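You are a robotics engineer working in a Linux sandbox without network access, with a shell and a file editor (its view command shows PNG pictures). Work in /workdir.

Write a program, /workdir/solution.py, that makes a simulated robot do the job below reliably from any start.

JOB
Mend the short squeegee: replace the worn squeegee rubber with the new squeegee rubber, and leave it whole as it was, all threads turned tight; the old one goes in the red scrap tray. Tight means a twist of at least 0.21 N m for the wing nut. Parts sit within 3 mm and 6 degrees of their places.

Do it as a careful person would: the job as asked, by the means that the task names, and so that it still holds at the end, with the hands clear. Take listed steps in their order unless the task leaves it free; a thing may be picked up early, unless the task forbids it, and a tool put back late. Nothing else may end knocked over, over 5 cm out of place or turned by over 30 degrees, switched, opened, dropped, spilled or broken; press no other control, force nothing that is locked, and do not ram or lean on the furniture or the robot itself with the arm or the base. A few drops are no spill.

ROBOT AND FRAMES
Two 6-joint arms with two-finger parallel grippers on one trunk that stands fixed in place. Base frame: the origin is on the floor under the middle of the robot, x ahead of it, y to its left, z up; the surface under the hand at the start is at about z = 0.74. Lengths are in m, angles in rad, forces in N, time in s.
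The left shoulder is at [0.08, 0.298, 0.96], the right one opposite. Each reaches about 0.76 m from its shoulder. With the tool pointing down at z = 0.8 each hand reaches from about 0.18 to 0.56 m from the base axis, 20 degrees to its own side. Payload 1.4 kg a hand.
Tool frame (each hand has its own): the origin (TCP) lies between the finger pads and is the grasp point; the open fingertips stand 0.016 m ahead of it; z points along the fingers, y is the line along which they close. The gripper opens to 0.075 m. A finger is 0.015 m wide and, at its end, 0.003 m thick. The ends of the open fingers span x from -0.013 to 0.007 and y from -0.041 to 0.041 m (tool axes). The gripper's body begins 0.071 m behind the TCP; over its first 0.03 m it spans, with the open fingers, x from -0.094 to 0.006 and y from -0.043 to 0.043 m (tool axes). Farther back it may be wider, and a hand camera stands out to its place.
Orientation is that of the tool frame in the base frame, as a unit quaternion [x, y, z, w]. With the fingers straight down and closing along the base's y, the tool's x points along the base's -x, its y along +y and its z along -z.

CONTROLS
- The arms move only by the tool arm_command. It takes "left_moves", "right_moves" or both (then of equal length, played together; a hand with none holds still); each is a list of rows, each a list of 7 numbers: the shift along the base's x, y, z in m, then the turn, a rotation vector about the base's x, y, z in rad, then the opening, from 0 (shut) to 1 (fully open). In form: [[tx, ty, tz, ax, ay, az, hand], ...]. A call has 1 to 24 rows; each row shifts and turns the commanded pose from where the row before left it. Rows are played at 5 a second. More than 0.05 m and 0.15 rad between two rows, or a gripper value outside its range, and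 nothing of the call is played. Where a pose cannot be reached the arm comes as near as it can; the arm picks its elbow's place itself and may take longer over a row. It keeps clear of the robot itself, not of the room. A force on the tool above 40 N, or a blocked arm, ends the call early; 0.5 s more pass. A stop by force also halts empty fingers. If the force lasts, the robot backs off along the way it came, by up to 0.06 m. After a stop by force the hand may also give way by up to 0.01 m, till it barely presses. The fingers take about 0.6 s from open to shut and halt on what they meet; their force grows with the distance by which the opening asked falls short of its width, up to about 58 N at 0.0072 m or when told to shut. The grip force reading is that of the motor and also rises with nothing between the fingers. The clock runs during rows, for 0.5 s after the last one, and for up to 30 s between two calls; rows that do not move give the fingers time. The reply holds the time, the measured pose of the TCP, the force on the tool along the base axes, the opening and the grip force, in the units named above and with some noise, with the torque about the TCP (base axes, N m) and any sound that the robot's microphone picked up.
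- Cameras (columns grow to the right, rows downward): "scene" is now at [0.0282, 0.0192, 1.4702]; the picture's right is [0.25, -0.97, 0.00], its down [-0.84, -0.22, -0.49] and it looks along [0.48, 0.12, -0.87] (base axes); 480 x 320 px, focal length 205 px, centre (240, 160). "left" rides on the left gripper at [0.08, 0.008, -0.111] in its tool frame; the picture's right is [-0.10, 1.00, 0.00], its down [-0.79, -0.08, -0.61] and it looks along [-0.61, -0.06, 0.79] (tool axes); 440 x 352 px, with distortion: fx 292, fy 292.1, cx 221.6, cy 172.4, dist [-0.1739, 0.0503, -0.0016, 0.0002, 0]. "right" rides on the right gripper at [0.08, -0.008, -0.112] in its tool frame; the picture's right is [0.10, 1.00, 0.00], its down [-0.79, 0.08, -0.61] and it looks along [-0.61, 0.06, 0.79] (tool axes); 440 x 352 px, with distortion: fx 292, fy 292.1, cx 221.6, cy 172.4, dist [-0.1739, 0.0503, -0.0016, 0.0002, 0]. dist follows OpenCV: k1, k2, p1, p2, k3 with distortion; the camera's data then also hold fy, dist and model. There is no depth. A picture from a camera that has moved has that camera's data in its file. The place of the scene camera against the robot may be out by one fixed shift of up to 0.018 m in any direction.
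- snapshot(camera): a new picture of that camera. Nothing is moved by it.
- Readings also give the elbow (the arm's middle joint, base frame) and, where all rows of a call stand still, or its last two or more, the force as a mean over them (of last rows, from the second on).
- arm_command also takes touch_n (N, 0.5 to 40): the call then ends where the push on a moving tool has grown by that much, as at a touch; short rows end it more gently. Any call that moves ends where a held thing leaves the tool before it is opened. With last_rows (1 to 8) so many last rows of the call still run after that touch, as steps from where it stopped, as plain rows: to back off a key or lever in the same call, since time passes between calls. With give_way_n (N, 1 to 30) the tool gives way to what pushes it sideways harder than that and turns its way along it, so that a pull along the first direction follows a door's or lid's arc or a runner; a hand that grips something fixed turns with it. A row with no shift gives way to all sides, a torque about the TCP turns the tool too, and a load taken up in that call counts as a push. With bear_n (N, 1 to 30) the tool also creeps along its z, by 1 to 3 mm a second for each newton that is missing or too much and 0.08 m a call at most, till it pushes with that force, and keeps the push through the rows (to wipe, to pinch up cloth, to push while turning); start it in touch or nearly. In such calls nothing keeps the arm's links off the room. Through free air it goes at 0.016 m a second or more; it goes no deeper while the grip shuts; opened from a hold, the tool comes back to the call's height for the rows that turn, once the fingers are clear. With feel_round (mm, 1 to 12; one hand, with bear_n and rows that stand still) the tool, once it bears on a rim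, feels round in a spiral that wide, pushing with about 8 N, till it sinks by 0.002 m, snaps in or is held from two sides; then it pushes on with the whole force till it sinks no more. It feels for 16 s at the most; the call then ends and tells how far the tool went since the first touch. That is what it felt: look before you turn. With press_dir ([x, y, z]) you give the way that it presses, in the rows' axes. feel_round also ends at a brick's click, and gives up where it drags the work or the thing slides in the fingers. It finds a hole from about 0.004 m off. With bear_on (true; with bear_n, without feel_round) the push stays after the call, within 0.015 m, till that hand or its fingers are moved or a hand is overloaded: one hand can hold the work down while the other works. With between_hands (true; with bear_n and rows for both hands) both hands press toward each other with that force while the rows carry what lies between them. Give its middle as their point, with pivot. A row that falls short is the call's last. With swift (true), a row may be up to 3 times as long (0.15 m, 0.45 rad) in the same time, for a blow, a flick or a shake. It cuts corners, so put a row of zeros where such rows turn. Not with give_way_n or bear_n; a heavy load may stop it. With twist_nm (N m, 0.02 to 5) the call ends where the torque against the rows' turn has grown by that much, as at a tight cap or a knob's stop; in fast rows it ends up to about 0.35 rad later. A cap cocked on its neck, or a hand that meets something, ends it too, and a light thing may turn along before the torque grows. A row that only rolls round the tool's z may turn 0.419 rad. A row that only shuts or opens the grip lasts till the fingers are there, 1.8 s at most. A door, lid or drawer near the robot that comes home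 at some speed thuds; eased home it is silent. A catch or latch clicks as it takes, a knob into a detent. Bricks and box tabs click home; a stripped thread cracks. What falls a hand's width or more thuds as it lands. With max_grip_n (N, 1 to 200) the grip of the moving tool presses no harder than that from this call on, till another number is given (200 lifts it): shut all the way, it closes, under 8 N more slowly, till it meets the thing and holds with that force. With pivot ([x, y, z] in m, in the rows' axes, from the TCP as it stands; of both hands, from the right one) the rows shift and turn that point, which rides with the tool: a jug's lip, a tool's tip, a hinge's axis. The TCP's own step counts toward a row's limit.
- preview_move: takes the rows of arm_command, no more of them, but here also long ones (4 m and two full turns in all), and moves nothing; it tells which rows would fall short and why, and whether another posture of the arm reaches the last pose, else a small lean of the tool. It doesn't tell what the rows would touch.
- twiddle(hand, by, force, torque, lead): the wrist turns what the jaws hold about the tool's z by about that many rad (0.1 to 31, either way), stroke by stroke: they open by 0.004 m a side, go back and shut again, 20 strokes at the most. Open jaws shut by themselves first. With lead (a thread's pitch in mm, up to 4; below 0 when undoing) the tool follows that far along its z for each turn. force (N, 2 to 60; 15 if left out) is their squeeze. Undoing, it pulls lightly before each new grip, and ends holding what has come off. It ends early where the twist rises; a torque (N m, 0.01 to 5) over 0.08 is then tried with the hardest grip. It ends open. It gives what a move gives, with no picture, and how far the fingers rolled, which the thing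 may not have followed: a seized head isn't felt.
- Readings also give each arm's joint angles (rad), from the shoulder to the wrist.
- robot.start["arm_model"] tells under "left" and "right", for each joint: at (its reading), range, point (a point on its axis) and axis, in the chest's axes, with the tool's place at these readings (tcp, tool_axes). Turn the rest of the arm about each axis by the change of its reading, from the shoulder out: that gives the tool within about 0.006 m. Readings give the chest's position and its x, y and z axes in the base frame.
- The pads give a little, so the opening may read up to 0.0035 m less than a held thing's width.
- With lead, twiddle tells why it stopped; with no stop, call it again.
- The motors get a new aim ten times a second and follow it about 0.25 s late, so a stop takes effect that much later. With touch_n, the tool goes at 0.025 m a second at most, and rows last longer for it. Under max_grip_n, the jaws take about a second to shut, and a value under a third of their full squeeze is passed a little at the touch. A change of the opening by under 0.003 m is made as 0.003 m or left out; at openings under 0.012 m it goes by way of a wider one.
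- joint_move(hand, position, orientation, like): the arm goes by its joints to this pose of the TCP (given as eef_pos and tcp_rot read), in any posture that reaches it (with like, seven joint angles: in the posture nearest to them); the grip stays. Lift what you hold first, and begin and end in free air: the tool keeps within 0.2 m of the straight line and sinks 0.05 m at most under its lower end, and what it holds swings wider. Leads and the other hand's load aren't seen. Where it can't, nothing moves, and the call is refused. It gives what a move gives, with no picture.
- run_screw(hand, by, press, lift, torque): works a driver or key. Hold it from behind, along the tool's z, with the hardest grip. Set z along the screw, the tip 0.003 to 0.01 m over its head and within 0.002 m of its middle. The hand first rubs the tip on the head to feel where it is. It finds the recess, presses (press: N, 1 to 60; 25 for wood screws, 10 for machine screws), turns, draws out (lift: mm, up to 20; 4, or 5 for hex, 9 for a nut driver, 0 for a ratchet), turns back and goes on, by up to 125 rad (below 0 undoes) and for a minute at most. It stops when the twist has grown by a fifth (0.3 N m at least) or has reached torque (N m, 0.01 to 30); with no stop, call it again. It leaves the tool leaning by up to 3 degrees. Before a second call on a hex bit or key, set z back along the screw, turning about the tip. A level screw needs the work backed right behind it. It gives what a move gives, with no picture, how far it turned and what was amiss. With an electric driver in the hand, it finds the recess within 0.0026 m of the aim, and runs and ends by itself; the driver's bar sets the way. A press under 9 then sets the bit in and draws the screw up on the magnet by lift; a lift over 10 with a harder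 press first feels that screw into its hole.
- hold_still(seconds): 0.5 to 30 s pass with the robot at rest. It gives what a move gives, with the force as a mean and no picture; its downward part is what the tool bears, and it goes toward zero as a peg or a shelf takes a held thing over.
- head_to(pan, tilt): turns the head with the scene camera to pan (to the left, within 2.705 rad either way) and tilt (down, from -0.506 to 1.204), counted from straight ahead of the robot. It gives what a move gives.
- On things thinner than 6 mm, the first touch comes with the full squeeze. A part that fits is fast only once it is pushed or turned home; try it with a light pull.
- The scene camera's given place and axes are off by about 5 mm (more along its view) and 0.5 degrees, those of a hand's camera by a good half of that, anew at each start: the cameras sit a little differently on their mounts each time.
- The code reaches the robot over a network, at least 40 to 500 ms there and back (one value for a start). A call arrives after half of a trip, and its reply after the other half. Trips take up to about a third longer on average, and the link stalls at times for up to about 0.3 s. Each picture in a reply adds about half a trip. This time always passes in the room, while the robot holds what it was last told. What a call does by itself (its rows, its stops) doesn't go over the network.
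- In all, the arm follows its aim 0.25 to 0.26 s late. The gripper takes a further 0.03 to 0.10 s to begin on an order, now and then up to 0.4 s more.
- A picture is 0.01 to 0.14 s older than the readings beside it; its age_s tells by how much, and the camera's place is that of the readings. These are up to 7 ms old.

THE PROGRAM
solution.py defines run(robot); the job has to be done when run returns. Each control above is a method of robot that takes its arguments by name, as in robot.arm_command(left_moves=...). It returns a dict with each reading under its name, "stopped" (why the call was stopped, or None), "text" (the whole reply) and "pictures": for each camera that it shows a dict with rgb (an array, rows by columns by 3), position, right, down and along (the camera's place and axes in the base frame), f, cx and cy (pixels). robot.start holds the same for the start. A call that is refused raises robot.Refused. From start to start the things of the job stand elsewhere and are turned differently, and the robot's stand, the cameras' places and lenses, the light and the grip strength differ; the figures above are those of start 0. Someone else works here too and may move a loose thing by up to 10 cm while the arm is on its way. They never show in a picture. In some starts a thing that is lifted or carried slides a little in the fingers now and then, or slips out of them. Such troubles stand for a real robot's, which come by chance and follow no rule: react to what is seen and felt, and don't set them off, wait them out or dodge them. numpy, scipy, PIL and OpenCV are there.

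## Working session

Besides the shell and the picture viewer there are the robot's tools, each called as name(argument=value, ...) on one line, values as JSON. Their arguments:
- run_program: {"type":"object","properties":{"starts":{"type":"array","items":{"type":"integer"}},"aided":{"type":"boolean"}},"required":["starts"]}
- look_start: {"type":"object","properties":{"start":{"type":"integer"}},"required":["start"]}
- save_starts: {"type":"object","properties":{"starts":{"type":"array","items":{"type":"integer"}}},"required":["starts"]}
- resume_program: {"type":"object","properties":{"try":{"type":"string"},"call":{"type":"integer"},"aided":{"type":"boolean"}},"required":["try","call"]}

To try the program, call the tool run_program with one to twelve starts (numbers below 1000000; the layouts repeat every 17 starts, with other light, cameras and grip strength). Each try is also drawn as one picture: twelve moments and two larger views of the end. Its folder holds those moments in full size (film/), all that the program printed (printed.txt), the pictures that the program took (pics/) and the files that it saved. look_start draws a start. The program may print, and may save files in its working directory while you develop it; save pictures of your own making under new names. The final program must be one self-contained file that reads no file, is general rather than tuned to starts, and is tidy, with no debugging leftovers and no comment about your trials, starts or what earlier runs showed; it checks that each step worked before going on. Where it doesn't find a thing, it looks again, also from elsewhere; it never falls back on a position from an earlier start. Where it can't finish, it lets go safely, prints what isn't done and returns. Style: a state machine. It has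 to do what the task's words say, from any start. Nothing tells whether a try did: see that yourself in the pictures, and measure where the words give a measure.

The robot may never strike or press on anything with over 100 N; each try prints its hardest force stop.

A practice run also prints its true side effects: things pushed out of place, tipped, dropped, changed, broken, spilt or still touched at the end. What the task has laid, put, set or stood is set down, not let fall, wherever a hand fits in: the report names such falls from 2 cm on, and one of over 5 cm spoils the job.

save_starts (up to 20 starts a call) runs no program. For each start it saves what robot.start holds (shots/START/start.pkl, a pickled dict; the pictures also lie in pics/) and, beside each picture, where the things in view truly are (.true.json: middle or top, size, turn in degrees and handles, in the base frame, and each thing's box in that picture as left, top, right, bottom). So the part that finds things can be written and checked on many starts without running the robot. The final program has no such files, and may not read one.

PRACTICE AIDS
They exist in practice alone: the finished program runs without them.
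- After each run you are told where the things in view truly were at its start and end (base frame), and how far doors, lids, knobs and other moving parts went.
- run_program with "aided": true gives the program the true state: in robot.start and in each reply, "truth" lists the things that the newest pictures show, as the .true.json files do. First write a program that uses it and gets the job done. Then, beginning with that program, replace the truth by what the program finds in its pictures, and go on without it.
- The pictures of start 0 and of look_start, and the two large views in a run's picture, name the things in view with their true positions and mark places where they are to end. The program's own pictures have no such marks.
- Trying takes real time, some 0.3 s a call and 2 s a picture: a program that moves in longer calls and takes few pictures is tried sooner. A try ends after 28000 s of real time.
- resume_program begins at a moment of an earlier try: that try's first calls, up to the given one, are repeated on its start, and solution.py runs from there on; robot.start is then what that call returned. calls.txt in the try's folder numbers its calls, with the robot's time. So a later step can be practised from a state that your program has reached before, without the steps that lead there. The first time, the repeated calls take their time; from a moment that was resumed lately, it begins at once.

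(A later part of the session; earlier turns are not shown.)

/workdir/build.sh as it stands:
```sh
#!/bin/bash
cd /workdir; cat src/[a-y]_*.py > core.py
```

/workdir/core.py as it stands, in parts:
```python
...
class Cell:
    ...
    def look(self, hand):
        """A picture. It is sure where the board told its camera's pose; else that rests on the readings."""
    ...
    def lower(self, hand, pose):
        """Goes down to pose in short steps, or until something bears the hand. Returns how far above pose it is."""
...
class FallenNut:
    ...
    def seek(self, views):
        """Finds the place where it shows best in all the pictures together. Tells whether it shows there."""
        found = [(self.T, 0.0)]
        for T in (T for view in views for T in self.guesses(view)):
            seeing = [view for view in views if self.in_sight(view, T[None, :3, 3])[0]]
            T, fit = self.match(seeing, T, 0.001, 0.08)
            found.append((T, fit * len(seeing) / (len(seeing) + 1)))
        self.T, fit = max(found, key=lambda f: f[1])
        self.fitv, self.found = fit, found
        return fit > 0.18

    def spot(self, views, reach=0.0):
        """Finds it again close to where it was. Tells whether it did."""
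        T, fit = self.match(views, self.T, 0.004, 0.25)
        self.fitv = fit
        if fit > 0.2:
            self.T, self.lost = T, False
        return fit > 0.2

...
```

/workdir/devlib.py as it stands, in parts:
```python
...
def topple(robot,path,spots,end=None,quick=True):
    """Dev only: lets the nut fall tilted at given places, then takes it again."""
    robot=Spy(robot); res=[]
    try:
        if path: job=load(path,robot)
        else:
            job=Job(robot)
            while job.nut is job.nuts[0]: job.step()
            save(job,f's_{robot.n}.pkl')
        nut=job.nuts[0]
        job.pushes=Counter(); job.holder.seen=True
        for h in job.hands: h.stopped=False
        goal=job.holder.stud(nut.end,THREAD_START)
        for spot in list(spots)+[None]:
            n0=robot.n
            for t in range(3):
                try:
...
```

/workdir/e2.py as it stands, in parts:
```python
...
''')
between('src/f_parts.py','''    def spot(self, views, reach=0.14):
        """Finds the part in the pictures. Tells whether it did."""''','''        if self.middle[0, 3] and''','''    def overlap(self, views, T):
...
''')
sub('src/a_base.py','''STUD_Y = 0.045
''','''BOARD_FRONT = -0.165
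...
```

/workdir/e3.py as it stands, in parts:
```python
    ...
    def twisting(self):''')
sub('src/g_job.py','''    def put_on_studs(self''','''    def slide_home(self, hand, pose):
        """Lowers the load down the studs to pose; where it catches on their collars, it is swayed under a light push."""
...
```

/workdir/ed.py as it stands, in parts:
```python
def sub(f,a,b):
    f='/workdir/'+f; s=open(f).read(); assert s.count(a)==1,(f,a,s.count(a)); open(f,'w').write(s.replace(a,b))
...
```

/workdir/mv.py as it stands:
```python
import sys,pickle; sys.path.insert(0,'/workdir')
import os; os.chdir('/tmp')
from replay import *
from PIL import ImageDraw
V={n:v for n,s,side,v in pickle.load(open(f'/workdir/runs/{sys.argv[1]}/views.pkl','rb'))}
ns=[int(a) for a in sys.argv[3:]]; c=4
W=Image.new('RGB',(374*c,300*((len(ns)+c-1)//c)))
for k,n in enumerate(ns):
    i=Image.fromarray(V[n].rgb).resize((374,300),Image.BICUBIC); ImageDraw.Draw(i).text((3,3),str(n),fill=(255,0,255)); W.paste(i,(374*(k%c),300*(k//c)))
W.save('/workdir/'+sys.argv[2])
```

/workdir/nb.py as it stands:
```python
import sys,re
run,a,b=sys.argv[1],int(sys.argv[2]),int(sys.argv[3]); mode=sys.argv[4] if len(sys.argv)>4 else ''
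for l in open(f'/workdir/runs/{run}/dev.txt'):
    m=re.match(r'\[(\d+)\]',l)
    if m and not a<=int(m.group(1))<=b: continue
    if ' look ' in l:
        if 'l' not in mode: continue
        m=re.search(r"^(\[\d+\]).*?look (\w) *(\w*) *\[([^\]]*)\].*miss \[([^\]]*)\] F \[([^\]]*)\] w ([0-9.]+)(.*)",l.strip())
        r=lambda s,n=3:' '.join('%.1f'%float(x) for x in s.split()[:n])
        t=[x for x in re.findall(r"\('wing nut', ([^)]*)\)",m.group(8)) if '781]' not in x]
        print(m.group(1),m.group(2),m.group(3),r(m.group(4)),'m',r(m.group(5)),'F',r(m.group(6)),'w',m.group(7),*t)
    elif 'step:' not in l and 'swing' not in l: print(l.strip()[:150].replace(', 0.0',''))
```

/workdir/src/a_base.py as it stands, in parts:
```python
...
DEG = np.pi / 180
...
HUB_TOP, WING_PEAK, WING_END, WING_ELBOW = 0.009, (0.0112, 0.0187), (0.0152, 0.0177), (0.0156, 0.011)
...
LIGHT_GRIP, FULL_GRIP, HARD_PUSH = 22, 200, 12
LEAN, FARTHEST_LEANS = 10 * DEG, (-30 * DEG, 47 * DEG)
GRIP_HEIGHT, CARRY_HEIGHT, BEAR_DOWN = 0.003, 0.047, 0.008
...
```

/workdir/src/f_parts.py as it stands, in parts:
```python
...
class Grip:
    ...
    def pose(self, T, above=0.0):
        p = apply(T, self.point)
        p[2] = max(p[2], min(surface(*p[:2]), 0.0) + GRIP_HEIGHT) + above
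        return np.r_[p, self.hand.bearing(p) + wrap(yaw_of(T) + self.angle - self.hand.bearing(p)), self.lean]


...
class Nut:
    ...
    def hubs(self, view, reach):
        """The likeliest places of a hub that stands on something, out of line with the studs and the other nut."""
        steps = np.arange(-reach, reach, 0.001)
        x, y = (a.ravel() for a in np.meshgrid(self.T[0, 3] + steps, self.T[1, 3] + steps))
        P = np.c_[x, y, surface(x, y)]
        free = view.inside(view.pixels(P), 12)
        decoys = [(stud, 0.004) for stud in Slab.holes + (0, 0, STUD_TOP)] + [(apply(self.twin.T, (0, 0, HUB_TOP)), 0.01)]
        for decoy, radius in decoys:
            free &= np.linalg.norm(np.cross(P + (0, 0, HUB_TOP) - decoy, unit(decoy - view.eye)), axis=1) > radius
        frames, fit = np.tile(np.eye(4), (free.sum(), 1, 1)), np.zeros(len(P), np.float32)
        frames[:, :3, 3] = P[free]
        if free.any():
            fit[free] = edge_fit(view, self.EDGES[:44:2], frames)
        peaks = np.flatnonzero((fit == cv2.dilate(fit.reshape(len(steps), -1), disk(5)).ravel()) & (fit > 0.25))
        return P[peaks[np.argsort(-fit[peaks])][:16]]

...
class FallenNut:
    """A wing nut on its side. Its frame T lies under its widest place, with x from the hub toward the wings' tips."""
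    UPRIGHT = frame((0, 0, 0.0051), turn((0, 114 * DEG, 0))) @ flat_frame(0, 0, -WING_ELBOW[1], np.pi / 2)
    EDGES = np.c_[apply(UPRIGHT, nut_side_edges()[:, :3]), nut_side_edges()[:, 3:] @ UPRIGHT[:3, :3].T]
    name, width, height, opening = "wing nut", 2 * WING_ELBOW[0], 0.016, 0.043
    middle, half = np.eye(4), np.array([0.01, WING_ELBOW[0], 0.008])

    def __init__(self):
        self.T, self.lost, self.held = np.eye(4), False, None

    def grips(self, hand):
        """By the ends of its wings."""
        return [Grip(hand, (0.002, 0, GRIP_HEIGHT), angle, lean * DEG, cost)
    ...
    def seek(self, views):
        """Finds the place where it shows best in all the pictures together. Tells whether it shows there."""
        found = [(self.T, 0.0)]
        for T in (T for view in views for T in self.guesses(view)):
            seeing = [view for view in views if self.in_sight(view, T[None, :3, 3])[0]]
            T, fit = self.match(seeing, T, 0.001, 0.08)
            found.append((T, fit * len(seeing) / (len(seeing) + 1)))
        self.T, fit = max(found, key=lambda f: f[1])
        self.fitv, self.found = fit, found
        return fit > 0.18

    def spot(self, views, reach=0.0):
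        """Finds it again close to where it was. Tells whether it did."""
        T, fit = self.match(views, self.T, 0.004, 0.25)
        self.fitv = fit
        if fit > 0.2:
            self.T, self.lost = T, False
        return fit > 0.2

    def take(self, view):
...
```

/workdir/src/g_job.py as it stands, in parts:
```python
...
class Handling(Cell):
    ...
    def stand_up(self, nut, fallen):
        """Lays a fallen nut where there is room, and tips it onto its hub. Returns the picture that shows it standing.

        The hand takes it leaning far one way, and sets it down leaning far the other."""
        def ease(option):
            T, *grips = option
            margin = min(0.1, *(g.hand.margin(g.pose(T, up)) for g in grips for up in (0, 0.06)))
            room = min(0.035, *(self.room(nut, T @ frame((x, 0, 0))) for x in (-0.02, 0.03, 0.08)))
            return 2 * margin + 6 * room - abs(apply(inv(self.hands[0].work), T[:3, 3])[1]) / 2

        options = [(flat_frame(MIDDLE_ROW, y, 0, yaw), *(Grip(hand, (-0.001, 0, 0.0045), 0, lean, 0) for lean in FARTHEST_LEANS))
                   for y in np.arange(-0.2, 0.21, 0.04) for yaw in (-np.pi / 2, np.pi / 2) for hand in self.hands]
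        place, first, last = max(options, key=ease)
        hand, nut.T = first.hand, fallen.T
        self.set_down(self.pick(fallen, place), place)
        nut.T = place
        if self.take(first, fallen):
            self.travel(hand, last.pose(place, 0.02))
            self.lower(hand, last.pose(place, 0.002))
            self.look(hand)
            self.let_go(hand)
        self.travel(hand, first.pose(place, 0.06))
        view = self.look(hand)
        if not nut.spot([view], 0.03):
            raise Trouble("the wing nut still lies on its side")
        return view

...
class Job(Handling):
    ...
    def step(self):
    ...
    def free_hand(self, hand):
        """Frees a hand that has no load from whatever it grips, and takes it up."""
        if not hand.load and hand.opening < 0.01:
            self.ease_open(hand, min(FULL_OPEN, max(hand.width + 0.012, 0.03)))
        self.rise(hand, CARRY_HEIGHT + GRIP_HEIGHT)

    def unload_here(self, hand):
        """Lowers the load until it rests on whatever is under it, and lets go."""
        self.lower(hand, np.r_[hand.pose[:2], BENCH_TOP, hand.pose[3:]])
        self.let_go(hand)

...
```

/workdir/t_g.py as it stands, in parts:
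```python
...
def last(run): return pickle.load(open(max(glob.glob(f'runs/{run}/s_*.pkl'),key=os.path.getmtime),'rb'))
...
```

```bash
cd /workdir; python nb.py 075_start19 228 999 l | grep -v "spot (1, False\|w 0.07" | grep -B1 -A3 "lower\|failed\|seek\|spot (1" | cut -c1-130 | tail -90
```

```text
[228] ### LEAN 38
[255]    seek ('FALLEN', np.True_, [-114.6, 50.5, 115.0], 0.38)
[259] r  -115.7 50.5 37.7 m 0.3 1.8 -0.7 F -4.3 -9.1 0.3 w 0.043 [292, 159, 755], -155, 114
[259]    spot ('FALLEN', np.True_, [-114.3, 49.7, 115.6], 0.36)
[261] r  -114.9 51.7 23.4 m -0.3 -0.1 -1.4 F -0.1 0.3 1.8 w 0.043 [292, 159, 755], -155, 114
--
[287] r  -81.5 0.8 34.4 m 4.1 -0.8 -5.3 F -0.1 0.1 1.8 w 0.0307 [319, 111, 785], 91, 114
[292]    lower (np.float64(1.4), [1.93, 3.16, 6.25])
[295] r  -77.2 -1.0 10.5 m -0.2 1.1 5.5 F 1.9 1.4 -3.3 w 0.0417 [324, 110, 755], 90, 114
[295]    spot ('FALLEN', np.True_, [-80.3, -0.2, -0.7], 0.34)
[300] l  -78.6 -0.7 39.9 m 0.2 0.5 -2.9 F -1.2 1.1 1.2 w 0.043 [324, 110, 755], 90, 114
--
[316] l  -110.9 -42.5 31.7 m 0.9 0.5 -3.5 F -0.9 0.6 2.5 w 0.0307
[320]    lower (np.float64(3.6), [-0.51, -1.11, 11.67])
[323] l  -111.5 -41.2 16.5 m 0.6 0.5 0.8 F 2.1 -3.1 -2.3 w 0.0417 [295, 72, 755], -1, 114
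[323]    spot ('FALLEN', np.True_, [-111.3, -40.0, -0.0, -0.0, -90.1], 0.33)
[327] l  -112.5 -43.0 40.6 m 1.1 4.0 -2.1 F -1.0 1.2 1.6 w 0.0417 [295, 72, 755], -1, 114
--
[333] l  -111.1 -38.8 5.5 m 0.2 -0.5 -1.0 F -1.3 1.2 3.6 w 0.0309 [295, 72, 755], -1, 114
[347]    lower (np.float64(5.1), [-1.55, 2.71, 9.45])
[348] l  -110.8 -38.3 10.9 m 0.8 -0.7 -4.4 F -1.6 2.7 9.4 w 0.0309 [295, 73, 760], 0, 47
[354] l  -110.0 -45.2 63.5 m 0.0 6.2 1.0 F -3.1 5.5 0.9 w 0.0419 [295, 63, 755], -1, 114
[354] failed: the wing nut still lies on its side
[354] ### LEAN 41
[383]    seek ('FALLEN', np.True_, [-111.1, -48.9, -0.0, -0.0, -90.8], 0.28)
[386] r  -113.4 -49.7 38.8 m 2.2 -1.1 -1.8 F -1.6 -0.9 1.9 w 0.0426 [295, 63, 755], -1, 114
[386]    spot ('FALLEN', np.True_, [-111.0, -49.5, -0.0, -0.0, -91.1], 0.55)
[388] r  -112.9 -50.8 22.1 m 1.9 -0.7 -0.1 F -1.7 -2.1 2.0 w 0.0426 [295, 63, 755], -1, 114
--
[402] r  -109.2 -42.4 32.2 m -0.8 0.7 -4.1 F -0.4 -1.2 1.9 w 0.0307 [297, 71, 784], -1, 114
[407]    lower (np.float64(1.5), [-2.72, -4.71, 4.88])
[410] r  -110.5 -42.9 10.4 m 0.3 0.9 4.7 F 0.4 0.6 -2.8 w 0.0417 [296, 72, 755], -1, 114
[410]    spot ('FALLEN', np.True_, [-110.3, -40.6, -89.4], 0.54)
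[415] l  -112.5 -44.1 40.2 m 2.2 4.5 -1.7 F -2.4 3.0 2.1 w 0.0429 [296, 72, 755], -1, 114
--
[421] l  -109.2 -37.5 5.4 m -1.1 -1.9 -0.9 F -2.1 3.3 3.2 w 0.0309 [297, 72, 755], -1, 114
[435]    lower (np.float64(4.4), [-1.21, 2.73, 5.84])
[436] l  -111.2 -37.7 10.1 m 1.2 -1.3 -3.6 F -1.2 2.7 5.8 w 0.0309 [295, 73, 760], 0, 43
[442] l  -109.9 -44.5 64.0 m -0.1 5.5 0.5 F -3.5 6.0 0.8 w 0.0419 [296, 61, 755], 10, 114
[442] failed: the wing nut still lies on its side
[442] ### LEAN 44
[471]    seek ('FALLEN', np.True_, [-109.5, -50.4, -79.0], 0.27)
[474] r  -111.8 -51.9 39.0 m 2.7 -0.5 -2.0 F 0.2 -0.4 1.9 w 0.0426 [296, 61, 755], 10, 114
[474]    spot ('FALLEN', np.True_, [-109.2, -51.0, -78.4], 0.54)
[476] r  -110.5 -52.4 20.8 m 1.8 -0.6 1.2 F -0.3 0.8 1.6 w 0.0426 [296, 61, 755], 10, 114
--
[486] STOP stopped in row 4 (right hand): the held thing left the tool; the commanded pose is now the measured one clock: 732.9 le
[488] failed: the wing nut slipped out of the fingers
[492] ### LEAN 47
[496]    spot (1, True, [26.9, -42.3, 6.0, -0.0, -0.0, -116.1])
```

```bash
cd /workdir; python nb.py 075_start19 474 999 l | cut -c1-150; python mv.py 075_start19 my/a.png $(python nb.py 075_start19 476 999 l | grep " m " | grep -o "^\[[0-9]*" | tr -d '[')
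```

```text
[474] r  -111.8 -51.9 39.0 m 2.7 -0.5 -2.0 F 0.2 -0.4 1.9 w 0.0426 [296, 61, 755], 10, 114
[474]    spot ('FALLEN', np.True_, [-109.2, -51.0, -78.4], 0.54)
[476] r  -110.5 -52.4 20.8 m 1.8 -0.6 1.2 F -0.3 0.8 1.6 w 0.0426 [296, 61, 755], 10, 114
[476]    spot ('FALLEN', np.True_, [-109.3, -51.1, -78.6], 0.53)
[478] r  -108.9 -52.5 3.8 m -0.1 -0.6 -0.8 F -0.2 -0.3 2.2 w 0.0426 [296, 61, 755], 10, 114
[478]    spot ('FALLEN', np.True_, [-109.3, -50.9, -79.3], 0.54)
[480] r  -108.9 -52.6 3.5 m -0.1 -0.4 -0.5 F -1.4 -1.4 3.8 w 0.0307 [296, 61, 755], 10, 114
[486] STOP stopped in row 4 (right hand): the held thing left the tool; the commanded pose is now the measured one clock: 732.9 left_eef_pos: [0.2426,
[488] failed: the wing nut slipped out of the fingers
[492] ### LEAN 47
[496] l  -112.3 -49.2 100.2 m 2.8 -1.2 -0.2 F -2.9 2.5 0.5 w 0.0749 [306, 54, 755], 43, 114
[496]    spot (1, True, [26.9, -42.3, 6.0, -0.0, -0.0, -116.1])
```

View /workdir/my/a.png

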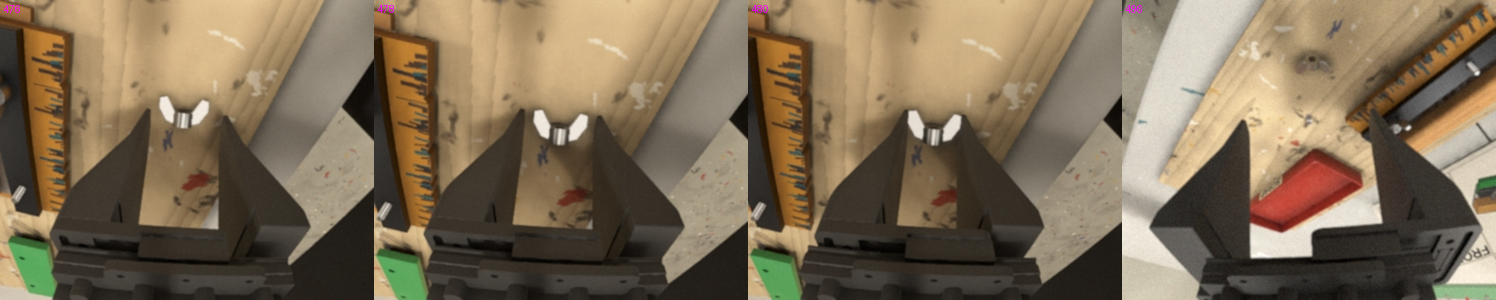

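```bash
cd /workdir; python - <<'E'
from ed import *
sub('src/a_base.py','(-30 * DEG, 47 * DEG)','(-35 * DEG, 48 * DEG)')
sub('src/g_job.py','(-0.001, 0, 0.0045)','(-0.004, 0, 0.0055)')
sub('src/g_job.py','self.lower(hand, last.pose(place, 0.002))','self.lower(hand, last.pose(place))')
sub('src/f_parts.py','(0, 0, HUB_TOP)), 0.01)]','(0, 0, HUB_TOP)), 0.018)]')
sub('src/f_parts.py','''        if fit > 0.2:
            self.T, self.lost = T, False
        return fit > 0.2
''','''        if fit > self.FAINTEST:
            self.T, self.lost = T, False
        return fit > self.FAINTEST
''')
sub('src/f_parts.py','return fit > 0.18','return fit > self.FAINTEST')
sub('src/f_parts.py','''    name, width, height, opening = "wing nut", 2 *''','''    FAINTEST = 0.18
    name, width, height, opening = "wing nut", 2 *''')
sub('src/g_job.py','''        """Frees a hand that has no load from whatever it grips, and takes it up."""
''','''        """Frees a hand from whatever it grips, save a load that the step can go on with, and takes it up."""
        if isinstance(hand.load, FallenNut):
            self.unload_here(hand)
''')
sub('devlib.py','''            while job.nut is job.nuts[0]: job.step()
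''','''            while job.state!='remove_bar': job.step()
''')
E
./build.sh; cat > solution.py <<'E'
import sys; sys.path.insert(0,'/workdir')
from devlib import *
def run(robot): topple(robot,None,[(-0.085,0.03,60),(-0.08,-0.12,0),(-0.075,0.08,270),(-0.09,0.02,140),(-0.085,0.05,90)],quick=1)
E
```

```text
(no output)
```

run_program(starts=[18,26], aided=true)

```text
start 18: the program ran to its end; ended at 1142 s after 797 calls; force stops 0; side effects: squeegee nut0 is still touched; picture: runs/076_start18/film.png
truly, at the start (base frame, m): new squeegee rubber middle [0.369, 0.295, 0.761], turned -90.0 degrees; clamp bar middle [0.355, 0.06, 0.768], turned -90.0 degrees; wing nut middle [0.355, 0.105, 0.781], turned -90.0 degrees; wing nut middle [0.355, 0.015, 0.781], turned -90.0 degrees; worn squeegee rubber middle [0.343, 0.06, 0.759], turned -90.0 degrees; red scrap tray top [0.375, -0.18, 0.753], turned -90.0 degrees; squeegee work board middle [0.325, 0.06, 0.748], turned -90.0 degrees; squeegee holder middle [0.379, 0.06, 0.767], turned -90.0 degrees; red scrap tray middle [0.375, -0.18, 0.761], turned -90.0 degrees; squeegee leaflet middle [0.632, 0.076, 0.873], turned -97.0 degrees
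truly, at the end (base frame, m): new squeegee rubber middle [0.369, 0.295, 0.761], turned -90.0 degrees; clamp bar middle [0.355, 0.059, 0.768], turned -90.0 degrees; wing nut middle [0.246, 0.07, 0.805], turned -1.0 degrees; wing nut middle [0.274, 0.209, 0.758], turned -20.0 degrees; worn squeegee rubber middle [0.343, 0.06, 0.759], turned -90.0 degrees; red scrap tray top [0.375, -0.18, 0.753], turned -90.0 degrees; squeegee work board middle [0.325, 0.06, 0.748], turned -90.0 degrees; squeegee holder middle [0.379, 0.06, 0.767], turned -90.0 degrees; red scrap tray middle [0.375, -0.18, 0.761], turned -90.0 degrees; squeegee leaflet middle [0.632, 0.076, 0.873], turned -97.0 degrees
[(0, 21), (0, 19), (0, 20), (0, 136), (0, 19), (0, 113)]

start 26: the program ran to its end; ended at 1310 s after 724 calls; force stops 0; side effects: squeegee nut0 is still touched; picture: runs/076_start26/film.png
truly, at the start (base frame, m): new squeegee rubber middle [0.519, 0.295, 0.761], turned -90.0 degrees; clamp bar middle [0.505, 0.06, 0.768], turned -90.0 degrees; wing nut middle [0.505, 0.105, 0.781], turned -90.0 degrees; wing nut middle [0.505, 0.015, 0.781], turned -90.0 degrees; worn squeegee rubber middle [0.493, 0.06, 0.759], turned -90.0 degrees; red scrap tray top [0.525, -0.18, 0.753], turned -90.0 degrees; red scrap tray middle [0.525, -0.18, 0.761], turned -90.0 degrees; squeegee work board middle [0.475, 0.06, 0.748], turned -90.0 degrees; squeegee holder middle [0.529, 0.06, 0.767], turned -90.0 degrees; squeegee leaflet middle [0.742, 0.109, 0.873], turned -94.0 degrees
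truly, at the end (base frame, m): new squeegee rubber middle [0.519, 0.295, 0.761], turned -90.0 degrees; clamp bar middle [0.505, 0.06, 0.768], turned -90.0 degrees; wing nut middle [0.42, 0.106, 0.806], turned 114.0 degrees; wing nut middle [0.375, 0.0, 0.758], turned 40.0 degrees; worn squeegee rubber middle [0.493, 0.06, 0.759], turned -90.0 degrees; red scrap tray top [0.525, -0.18, 0.753], turned -90.0 degrees; squeegee work board middle [0.475, 0.06, 0.748], turned -90.0 degrees; squeegee holder middle [0.529, 0.06, 0.767], turned -90.0 degrees; red scrap tray middle [0.525, -0.18, 0.761], turned -90.0 degrees; squeegee leaflet middle [0.742, 0.109, 0.873], turned -94.0 degrees
[(0, 22), (0, 19), (0, 21), (0, 19), (0, 137), (0, 19)]
```

```bash
cd /workdir; for r in 076_start18 076_start26; do echo == $r; python nb.py $r 300 999 l | grep -v "spot (1, \|w 0.07\|follow" | awk '/seek/{p=1} /HELD/{p=0} p' | sed "s/spot ('FALLEN', np.True_,//" | cut -c1-120 | awk '/ m /{printf "\n%s", $0; next}{printf " |%s", $NF}' | cut -c1-150; echo; grep -c "STOP\|failed" runs/$r/dev.txt; done
```

```text
== 076_start18
 |0.18)
[528] l  -47.0 74.0 38.8 m 0.8 -0.6 -1.8 F -0.2 0.0 3.0 w 0.0429 |0.4)
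[530] l  -46.4 74.5 22.2 m -0.0 -0.6 -0.2 F -0.4 -0.1 2.4 w 0.0429 |0.4)
[532] l  -46.6 74.1 3.3 m 0.1 -0.6 -0.3 F -0.7 0.3 2.2 w 0.0429 |0.3)
[534] l  -46.6 74.2 3.1 m 0.2 -0.7 -0.1 F -3.1 1.0 2.6 w 0.0308
[544] l  -111.7 0.1 28.9 m 1.7 -1.0 -0.8 F -0.2 0.5 2.0 w 0.0308 |5.18])
[552] l  -109.3 0.8 13.0 m -0.2 -0.6 2.2 F 2.5 -3.4 -2.0 w 0.0418 |0.42)
[556] l  -111.8 4.9 37.4 m 1.6 0.3 2.1 F -1.2 2.3 2.5 w 0.0418 |0.43)
[558] l  -111.9 7.1 21.5 m 1.9 -1.5 3.0 F 0.5 -1.7 0.3 w 0.0418 |0.44)
[560] l  -109.4 5.3 7.1 m -0.2 0.3 -1.6 F -2.5 4.4 2.3 w 0.0418 |0.37)
[562] l  -109.2 4.9 6.4 m -0.4 0.6 -0.9 F -1.9 2.7 2.6 w 0.0418 |0.38)
[564] l  -109.1 5.0 6.0 m -0.6 0.5 -0.6 F -0.1 -0.5 2.5 w 0.0308 |9.85])
[580] l  -111.2 4.6 9.4 m 1.2 -0.6 -3.9 F -3.6 4.8 9.8 w 0.0308
[585] l  -109.6 -0.4 58.3 m -0.4 4.4 7.2 F -1.9 5.4 1.7 w 0.0418
[588] l  -112.9 13.2 41.0 m 2.2 -1.4 -1.0 F -0.9 0.7 1.4 w 0.03
[590] l  -110.6 12.0 24.8 m -0.4 0.1 0.2 F -0.4 0.1 2.0 w 0.03
[592] l  -110.5 12.7 2.9 m -0.5 -0.7 0.1 F -0.0 0.2 2.5 w 0.03
[594] l  -110.5 13.0 2.8 m -0.6 -1.0 0.2 F 0.5 0.6 4.1 w 0.0118 |0.32)
[725] r  -107.1 55.4 39.5 m -0.3 0.7 -2.5 F -0.5 -1.2 1.9 w 0.0426 |0.43)
[727] r  -107.4 56.3 22.7 m 0.1 -0.3 -0.7 F -0.1 -0.6 1.7 w 0.0426 |0.41)
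[729] r  -108.1 56.5 2.2 m 0.6 -0.5 0.8 F -1.0 -1.5 2.2 w 0.0426 |0.45)
[731] r  -108.1 56.5 2.1 m 0.6 -0.6 0.9 F 1.5 1.5 3.6 w 0.0308
[741] r  -111.0 -1.6 31.3 m 0.9 -1.2 -4.2 F -0.7 -0.8 2.1 w 0.0308 |3.96])
[749] r  -110.3 -1.3 10.3 m 0.2 -1.3 4.0 F 2.7 3.2 -2.5 w 0.0418 |0.55)
[754] l  -114.8 3.6 37.7 m 4.0 1.3 1.8 F -1.3 0.7 2.2 w 0.0429 |0.43)
[756] l  -112.8 5.0 23.0 m 1.8 -0.1 1.5 F -1.1 1.9 1.9 w 0.0429 |0.41)
[758] l  -110.1 5.2 6.0 m -0.8 -0.5 -0.5 F -2.4 4.5 2.5 w 0.0429 |0.37)
[760] l  -109.9 5.3 5.9 m -1.0 -0.6 -0.4 F 0.8 -3.1 2.1 w 0.0308 |8.7])
[776] l  -110.1 5.2 8.8 m 0.1 -1.2 -3.3 F -1.5 3.9 8.7 w 0.0308
[781] l  -112.6 -0.7 59.5 m 2.6 4.7 6.0 F -2.8 4.9 1.0 w 0.0418
[784] l  -113.1 10.9 40.8 m 3.1 0.4 -0.8 F -0.2 0.9 3.3 w 0.03
[786] l  -111.5 11.9 24.8 m 1.3 -0.1 0.2 F -0.3 0.1 2.5 w 0.03
[788] l  -110.0 11.0 3.1 m -0.0 0.6 -0.1 F -0.9 0.5 2.3 w 0.03
[790] l  -110.1 11.1 2.9 m 0.0 0.5 0.1 F -1.2 1.0 3.4 w 0.0118

0
== 076_start26
 |0.33)
[569] r  -111.8 1.1 39.8 m 1.9 -0.7 -2.8 F -0.1 -0.7 2.6 w 0.0428 |0.5)
[571] r  -111.6 0.5 22.3 m 1.8 -0.4 -0.3 F -0.3 -0.1 2.2 w 0.0428 |0.49)
[573] r  -110.7 0.2 2.3 m 0.9 -0.1 0.7 F -2.0 -1.2 2.1 w 0.0428 |0.51)
[575] r  -110.4 -0.2 2.1 m 0.6 0.3 0.9 F 0.1 0.7 3.9 w 0.0308
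[585] r  -112.5 -195.0 30.1 m 2.4 -2.5 -3.0 F -1.3 -1.1 2.1 w 0.0308 |8.69])
[593] r  -111.2 -197.8 10.3 m 0.8 0.7 4.0 F 0.4 -1.1 -3.1 w 0.0418 |0.47)
[597] r  -113.0 -202.2 37.4 m 2.7 -1.8 2.1 F -2.1 -1.8 3.0 w 0.0418 |0.38)
[599] r  -110.9 -203.7 24.2 m 0.5 -0.5 0.3 F -2.3 -1.3 2.2 w 0.0418 |0.43)
[601] r  -109.8 -205.6 5.0 m -0.3 1.6 0.5 F -1.4 -1.5 2.5 w 0.0418 |0.42)
[603] r  -109.7 -206.2 5.2 m -0.5 2.2 0.3 F 3.4 4.5 1.2 w 0.0309 |4.42])
[621] r  -108.0 -204.3 7.1 m -2.0 0.3 -1.6 F -3.9 -0.6 4.4 w 0.0309
[626] r  -109.9 -200.8 61.4 m -0.1 -3.2 4.1 F -5.4 -4.7 2.2 w 0.042
[629] r  -109.3 -210.7 41.2 m 1.0 0.4 -1.2 F 0.2 -0.4 1.4 w 0.0299
[631] r  -108.4 -211.0 24.8 m 0.4 0.6 0.2 F 0.4 -0.5 2.0 w 0.0299
[633] r  -108.9 -210.8 2.8 m 0.9 0.5 0.2 F -0.2 -0.6 3.3 w 0.0299
[635] r  -108.2 -209.8 2.8 m 0.1 -0.5 0.2 F -2.9 -1.4 3.8 w 0.0117
[645] r  -128.2 56.8 29.1 m -1.5 3.5 -1.3 F 0.6 -0.5 1.5 w 0.0117 |1.13])
[653] r  -130.7 63.9 9.7 m 2.0 -2.3 4.2 F 4.6 7.4 -2.2 w 0.0228
[658] l  -128.8 63.1 43.5 m 0.4 0.3 -3.5 F -0.8 0.9 1.2 w 0.0303
[660] l  -127.3 61.6 25.6 m -1.4 0.7 -0.6 F -0.2 0.9 1.8 w 0.0303
[662] l  -128.2 62.5 2.9 m -0.6 -0.1 0.1 F 0.1 0.8 2.1 w 0.0303
[664] l  -128.1 62.6 2.6 m -0.7 -0.2 0.4 F -2.4 1.7 2.9 w 0.0117

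0
```

```bash
cd /workdir; python - <<'E'
from ed import *
sub('src/f_parts.py','        self.fitv, self.found = fit, found\n','')
sub('src/f_parts.py','        self.fitv = fit\n','')
sub('src/g_job.py','''last.pose(place))
            self.look(hand)
''','''last.pose(place))
''')
E
./build.sh; diff my/sol_v4.py core.py; python -m pyflakes core.py; awk 'length>130' core.py
```

```text
23c23
< INNER_ROW, OUTER_ROW = -0.08, -0.13
---
> INNER_ROW, MIDDLE_ROW, OUTER_ROW = -0.08, -0.11, -0.13
34c34
< HUB_TOP, WING_PEAK, WING_END = 0.009, (0.0112, 0.0187), (0.0152, 0.0177)
---
> HUB_TOP, WING_PEAK, WING_END, WING_ELBOW = 0.009, (0.0112, 0.0187), (0.0152, 0.0177), (0.0156, 0.011)
46c46
< LEAN = 10 * DEG
---
> LEAN, FARTHEST_LEANS = 10 * DEG, (-35 * DEG, 48 * DEG)
424a425,433
> def nut_side_edges():
>     """The edges on a wing nut's side that faces along y."""
>     outline = np.array([(0.0062, HUB_TOP), (0.0062, 0.001), (0.0103, 0.0022), WING_ELBOW, WING_END, WING_PEAK])
>     rims = np.vstack([circle_edges(0, 0, z, 0.0065, 20) for z in (0, HUB_TOP)])
>     wings = [line_edges((s * a[0], 0.0018, a[1]), (s * b[0], 0.0018, b[1]), round(np.linalg.norm(b - a) / 0.0015))
>              for s in (-1, 1) for a, b in zip(outline, np.roll(outline, -1, 0))]
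>     return np.vstack([rims[rims[:, 1] > 0.002], *wings])
> 
> 
1347c1356
<         decoys = [(stud, 0.004) for stud in Slab.holes + (0, 0, STUD_TOP)] + [(apply(self.twin.T, (0, 0, HUB_TOP)), 0.01)]
---
>         decoys = [(stud, 0.004) for stud in Slab.holes + (0, 0, STUD_TOP)] + [(apply(self.twin.T, (0, 0, HUB_TOP)), 0.018)]
1390a1400,1464
> class FallenNut:
>     """A wing nut on its side. Its frame T lies under its widest place, with x from the hub toward the wings' tips."""
>     UPRIGHT = frame((0, 0, 0.0051), turn((0, 114 * DEG, 0))) @ flat_frame(0, 0, -WING_ELBOW[1], np.pi / 2)
>     EDGES = np.c_[apply(UPRIGHT, nut_side_edges()[:, :3]), nut_side_edges()[:, 3:] @ UPRIGHT[:3, :3].T]
>     FAINTEST = 0.18
>     name, width, height, opening = "wing nut", 2 * WING_ELBOW[0], 0.016, 0.043
>     middle, half = np.eye(4), np.array([0.01, WING_ELBOW[0], 0.008])
> 
>     def __init__(self):
>         self.T, self.lost, self.held = np.eye(4), False, None
> 
>     def grips(self, hand):
>         """By the ends of its wings."""
>         return [Grip(hand, (0.002, 0, GRIP_HEIGHT), angle, lean * DEG, cost)
>                 for angle in (0, np.pi) for lean, cost in ((0, 0), (10, 0.005), (16, 0.015), (-10, 0.03))]
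> 
>     def match(self, views, T, reach, swing):
>         return match_edges([(v, self.EDGES) for v in views], T, (reach, reach, 0, 0, 0, swing), (0.001, 0.001, 1, 1, 1, 0.08))
> 
>     @staticmethod
>     def in_sight(view, P):
>         uv = view.pixels(P)
>         return view.inside(uv, 20) & (unit(view.eye - P)[:, 2] > 0.65) & (sample(view.hidden, uv[None])[0] == 0)
> 
>     def guesses(self, view):
>         """Its likeliest frames on the board or the bench."""
>         P = view.hit(np.stack(np.meshgrid(np.arange(0, view.w, 2), np.arange(0, view.h * 3 // 4, 2)), -1))
>         P += (P - view.eye) * -np.minimum(surface(*P.T[:2]), 0)[:, None] / view.eye[2]
>         busy = cv2.blur(np.sqrt(view.gradients()[..., ::2].sum(2)), (31, 31))
>         P = P[self.in_sight(view, P) & (surface(*P.T[:2]) <= 0) & (sample(busy, view.pixels(P)[None])[0] > np.median(busy))]
>         frames = np.tile([flat_frame(0, 0, 0, yaw * DEG) for yaw in range(0, 360, 10)], (len(P), 1, 1, 1))
>         frames[:, :, :3, 3] = P[:, None]
>         frames = frames.reshape(-1, 4, 4)
>         fit = edge_fit(view, self.EDGES[::3], frames)
>         for _ in range(5):
>             T = frames[np.argmax(fit)]
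>             fit[np.linalg.norm(frames[:, :2, 3] - T[:2, 3], axis=1) < 0.006] = -1
>             yield T
> 
>     def seek(self, views):
>         """Finds the place where it shows best in all the pictures together. Tells whether it shows there."""
>         found = [(self.T, 0.0)]
>         for T in (T for view in views for T in self.guesses(view)):
>             seeing = [view for view in views if self.in_sight(view, T[None, :3, 3])[0]]
>             T, fit = self.match(seeing, T, 0.001, 0.08)
>             found.append((T, fit * len(seeing) / (len(seeing) + 1)))
>         self.T, fit = max(found, key=lambda f: f[1])
>         return fit > self.FAINTEST
> 
>     def spot(self, views, reach=0.0):
>         """Finds it again close to where it was. Tells whether it did."""
>         T, fit = self.match(views, self.T, 0.004, 0.25)
>         if fit > self.FAINTEST:
>             self.T, self.lost = T, False
>         return fit > self.FAINTEST
> 
>     def take(self, view):
>         self.held = inv(view.tool) @ self.T
>         self.held[1, 3] = 0
> 
>     def follow(self, view):
>         self.T = view.tool @ self.held
>         return True
> 
> 
1427,1428c1501,1502
<     def find(self, part, holding=None):
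<         """Looks for a part from more and more places round where it was last seen. Returns the picture that shows it."""
---
>     def search(self, part, holding=None):
>         """Looks from more and more places round where a part was last seen. Yields each picture, and how far it reaches."""
1439,1440c1513,1519
<             view = self.look_past_load(hand)
<             if part.spot([view], 0.14 + np.linalg.norm(place - part.T[:2, 3])):
---
>             yield self.look_past_load(hand), 0.14 + np.linalg.norm(place - part.T[:2, 3])
> 
>     def find(self, part, holding=None):
>         """Finds a part, and returns the picture that shows it. A nut that lies on its side is stood up."""
>         views, fallen = [], FallenNut()
>         for view, reach in self.search(part, holding):
>             if part.spot([view], reach):
1441a1521,1523
>             views.append(view)
>         if isinstance(part, Nut) and fallen.seek([view for view in views if view.sure]):
>             return self.stand_up(part, fallen)
1590c1672
<         if isinstance(part, Nut) or part.corners(part.T)[:, 2].min() > 0.003:
---
>         if not isinstance(part, Slab) or part.corners(part.T)[:, 2].min() > 0.003:
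1605a1688,1713
>     def stand_up(self, nut, fallen):
>         """Lays a fallen nut where there is room, and tips it onto its hub. Returns the picture that shows it standing.
> 
>         The hand takes it leaning far one way, and sets it down leaning far the other."""
>         def ease(option):
>             T, *grips = option
>             margin = min(0.1, *(g.hand.margin(g.pose(T, up)) for g in grips for up in (0, 0.06)))
>             room = min(0.035, *(self.room(nut, T @ frame((x, 0, 0))) for x in (-0.02, 0.03, 0.08)))
>             return 2 * margin + 6 * room - abs(apply(inv(self.hands[0].work), T[:3, 3])[1]) / 2
> 
>         options = [(flat_frame(MIDDLE_ROW, y, 0, yaw), *(Grip(hand, (-0.004, 0, 0.0055), 0, lean, 0) for lean in FARTHEST_LEANS))
>                    for y in np.arange(-0.2, 0.21, 0.04) for yaw in (-np.pi / 2, np.pi / 2) for hand in self.hands]
>         place, first, last = max(options, key=ease)
>         hand, nut.T = first.hand, fallen.T
>         self.set_down(self.pick(fallen, place), place)
>         nut.T = place
>         if self.take(first, fallen):
>             self.travel(hand, last.pose(place, 0.02))
>             self.lower(hand, last.pose(place))
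>             self.let_go(hand)
>         self.travel(hand, first.pose(place, 0.06))
>         view = self.look(hand)
>         if not nut.spot([view], 0.03):
>             raise Trouble("the wing nut still lies on its side")
>         return view
> 
1960c2068,2070
<         """Frees a hand that has no load from whatever it grips, and takes it up."""
---
>         """Frees a hand from whatever it grips, save a load that the step can go on with, and takes it up."""
>         if isinstance(hand.load, FallenNut):
>             self.unload_here(hand)
python3.13: No module named pyflakes
```

```bash
cd /workdir; sed -i 's/UPRIGHT/OWN_FRAME/g' src/f_parts.py; ./build.sh; cp core.py solution.py; cp core.py my/sol_v5.py; rm -rf src_v5; cp -r src src_v5; python -c "import solution"; awk 'length>130' solution.py; grep -n "fitv\|open(\|import " solution.py | grep -v ease_open
```

```text
9:from collections import Counter
10:from contextlib import suppress
12:import cv2
13:import numpy as np
14:from scipy.spatial.transform import Rotation
```

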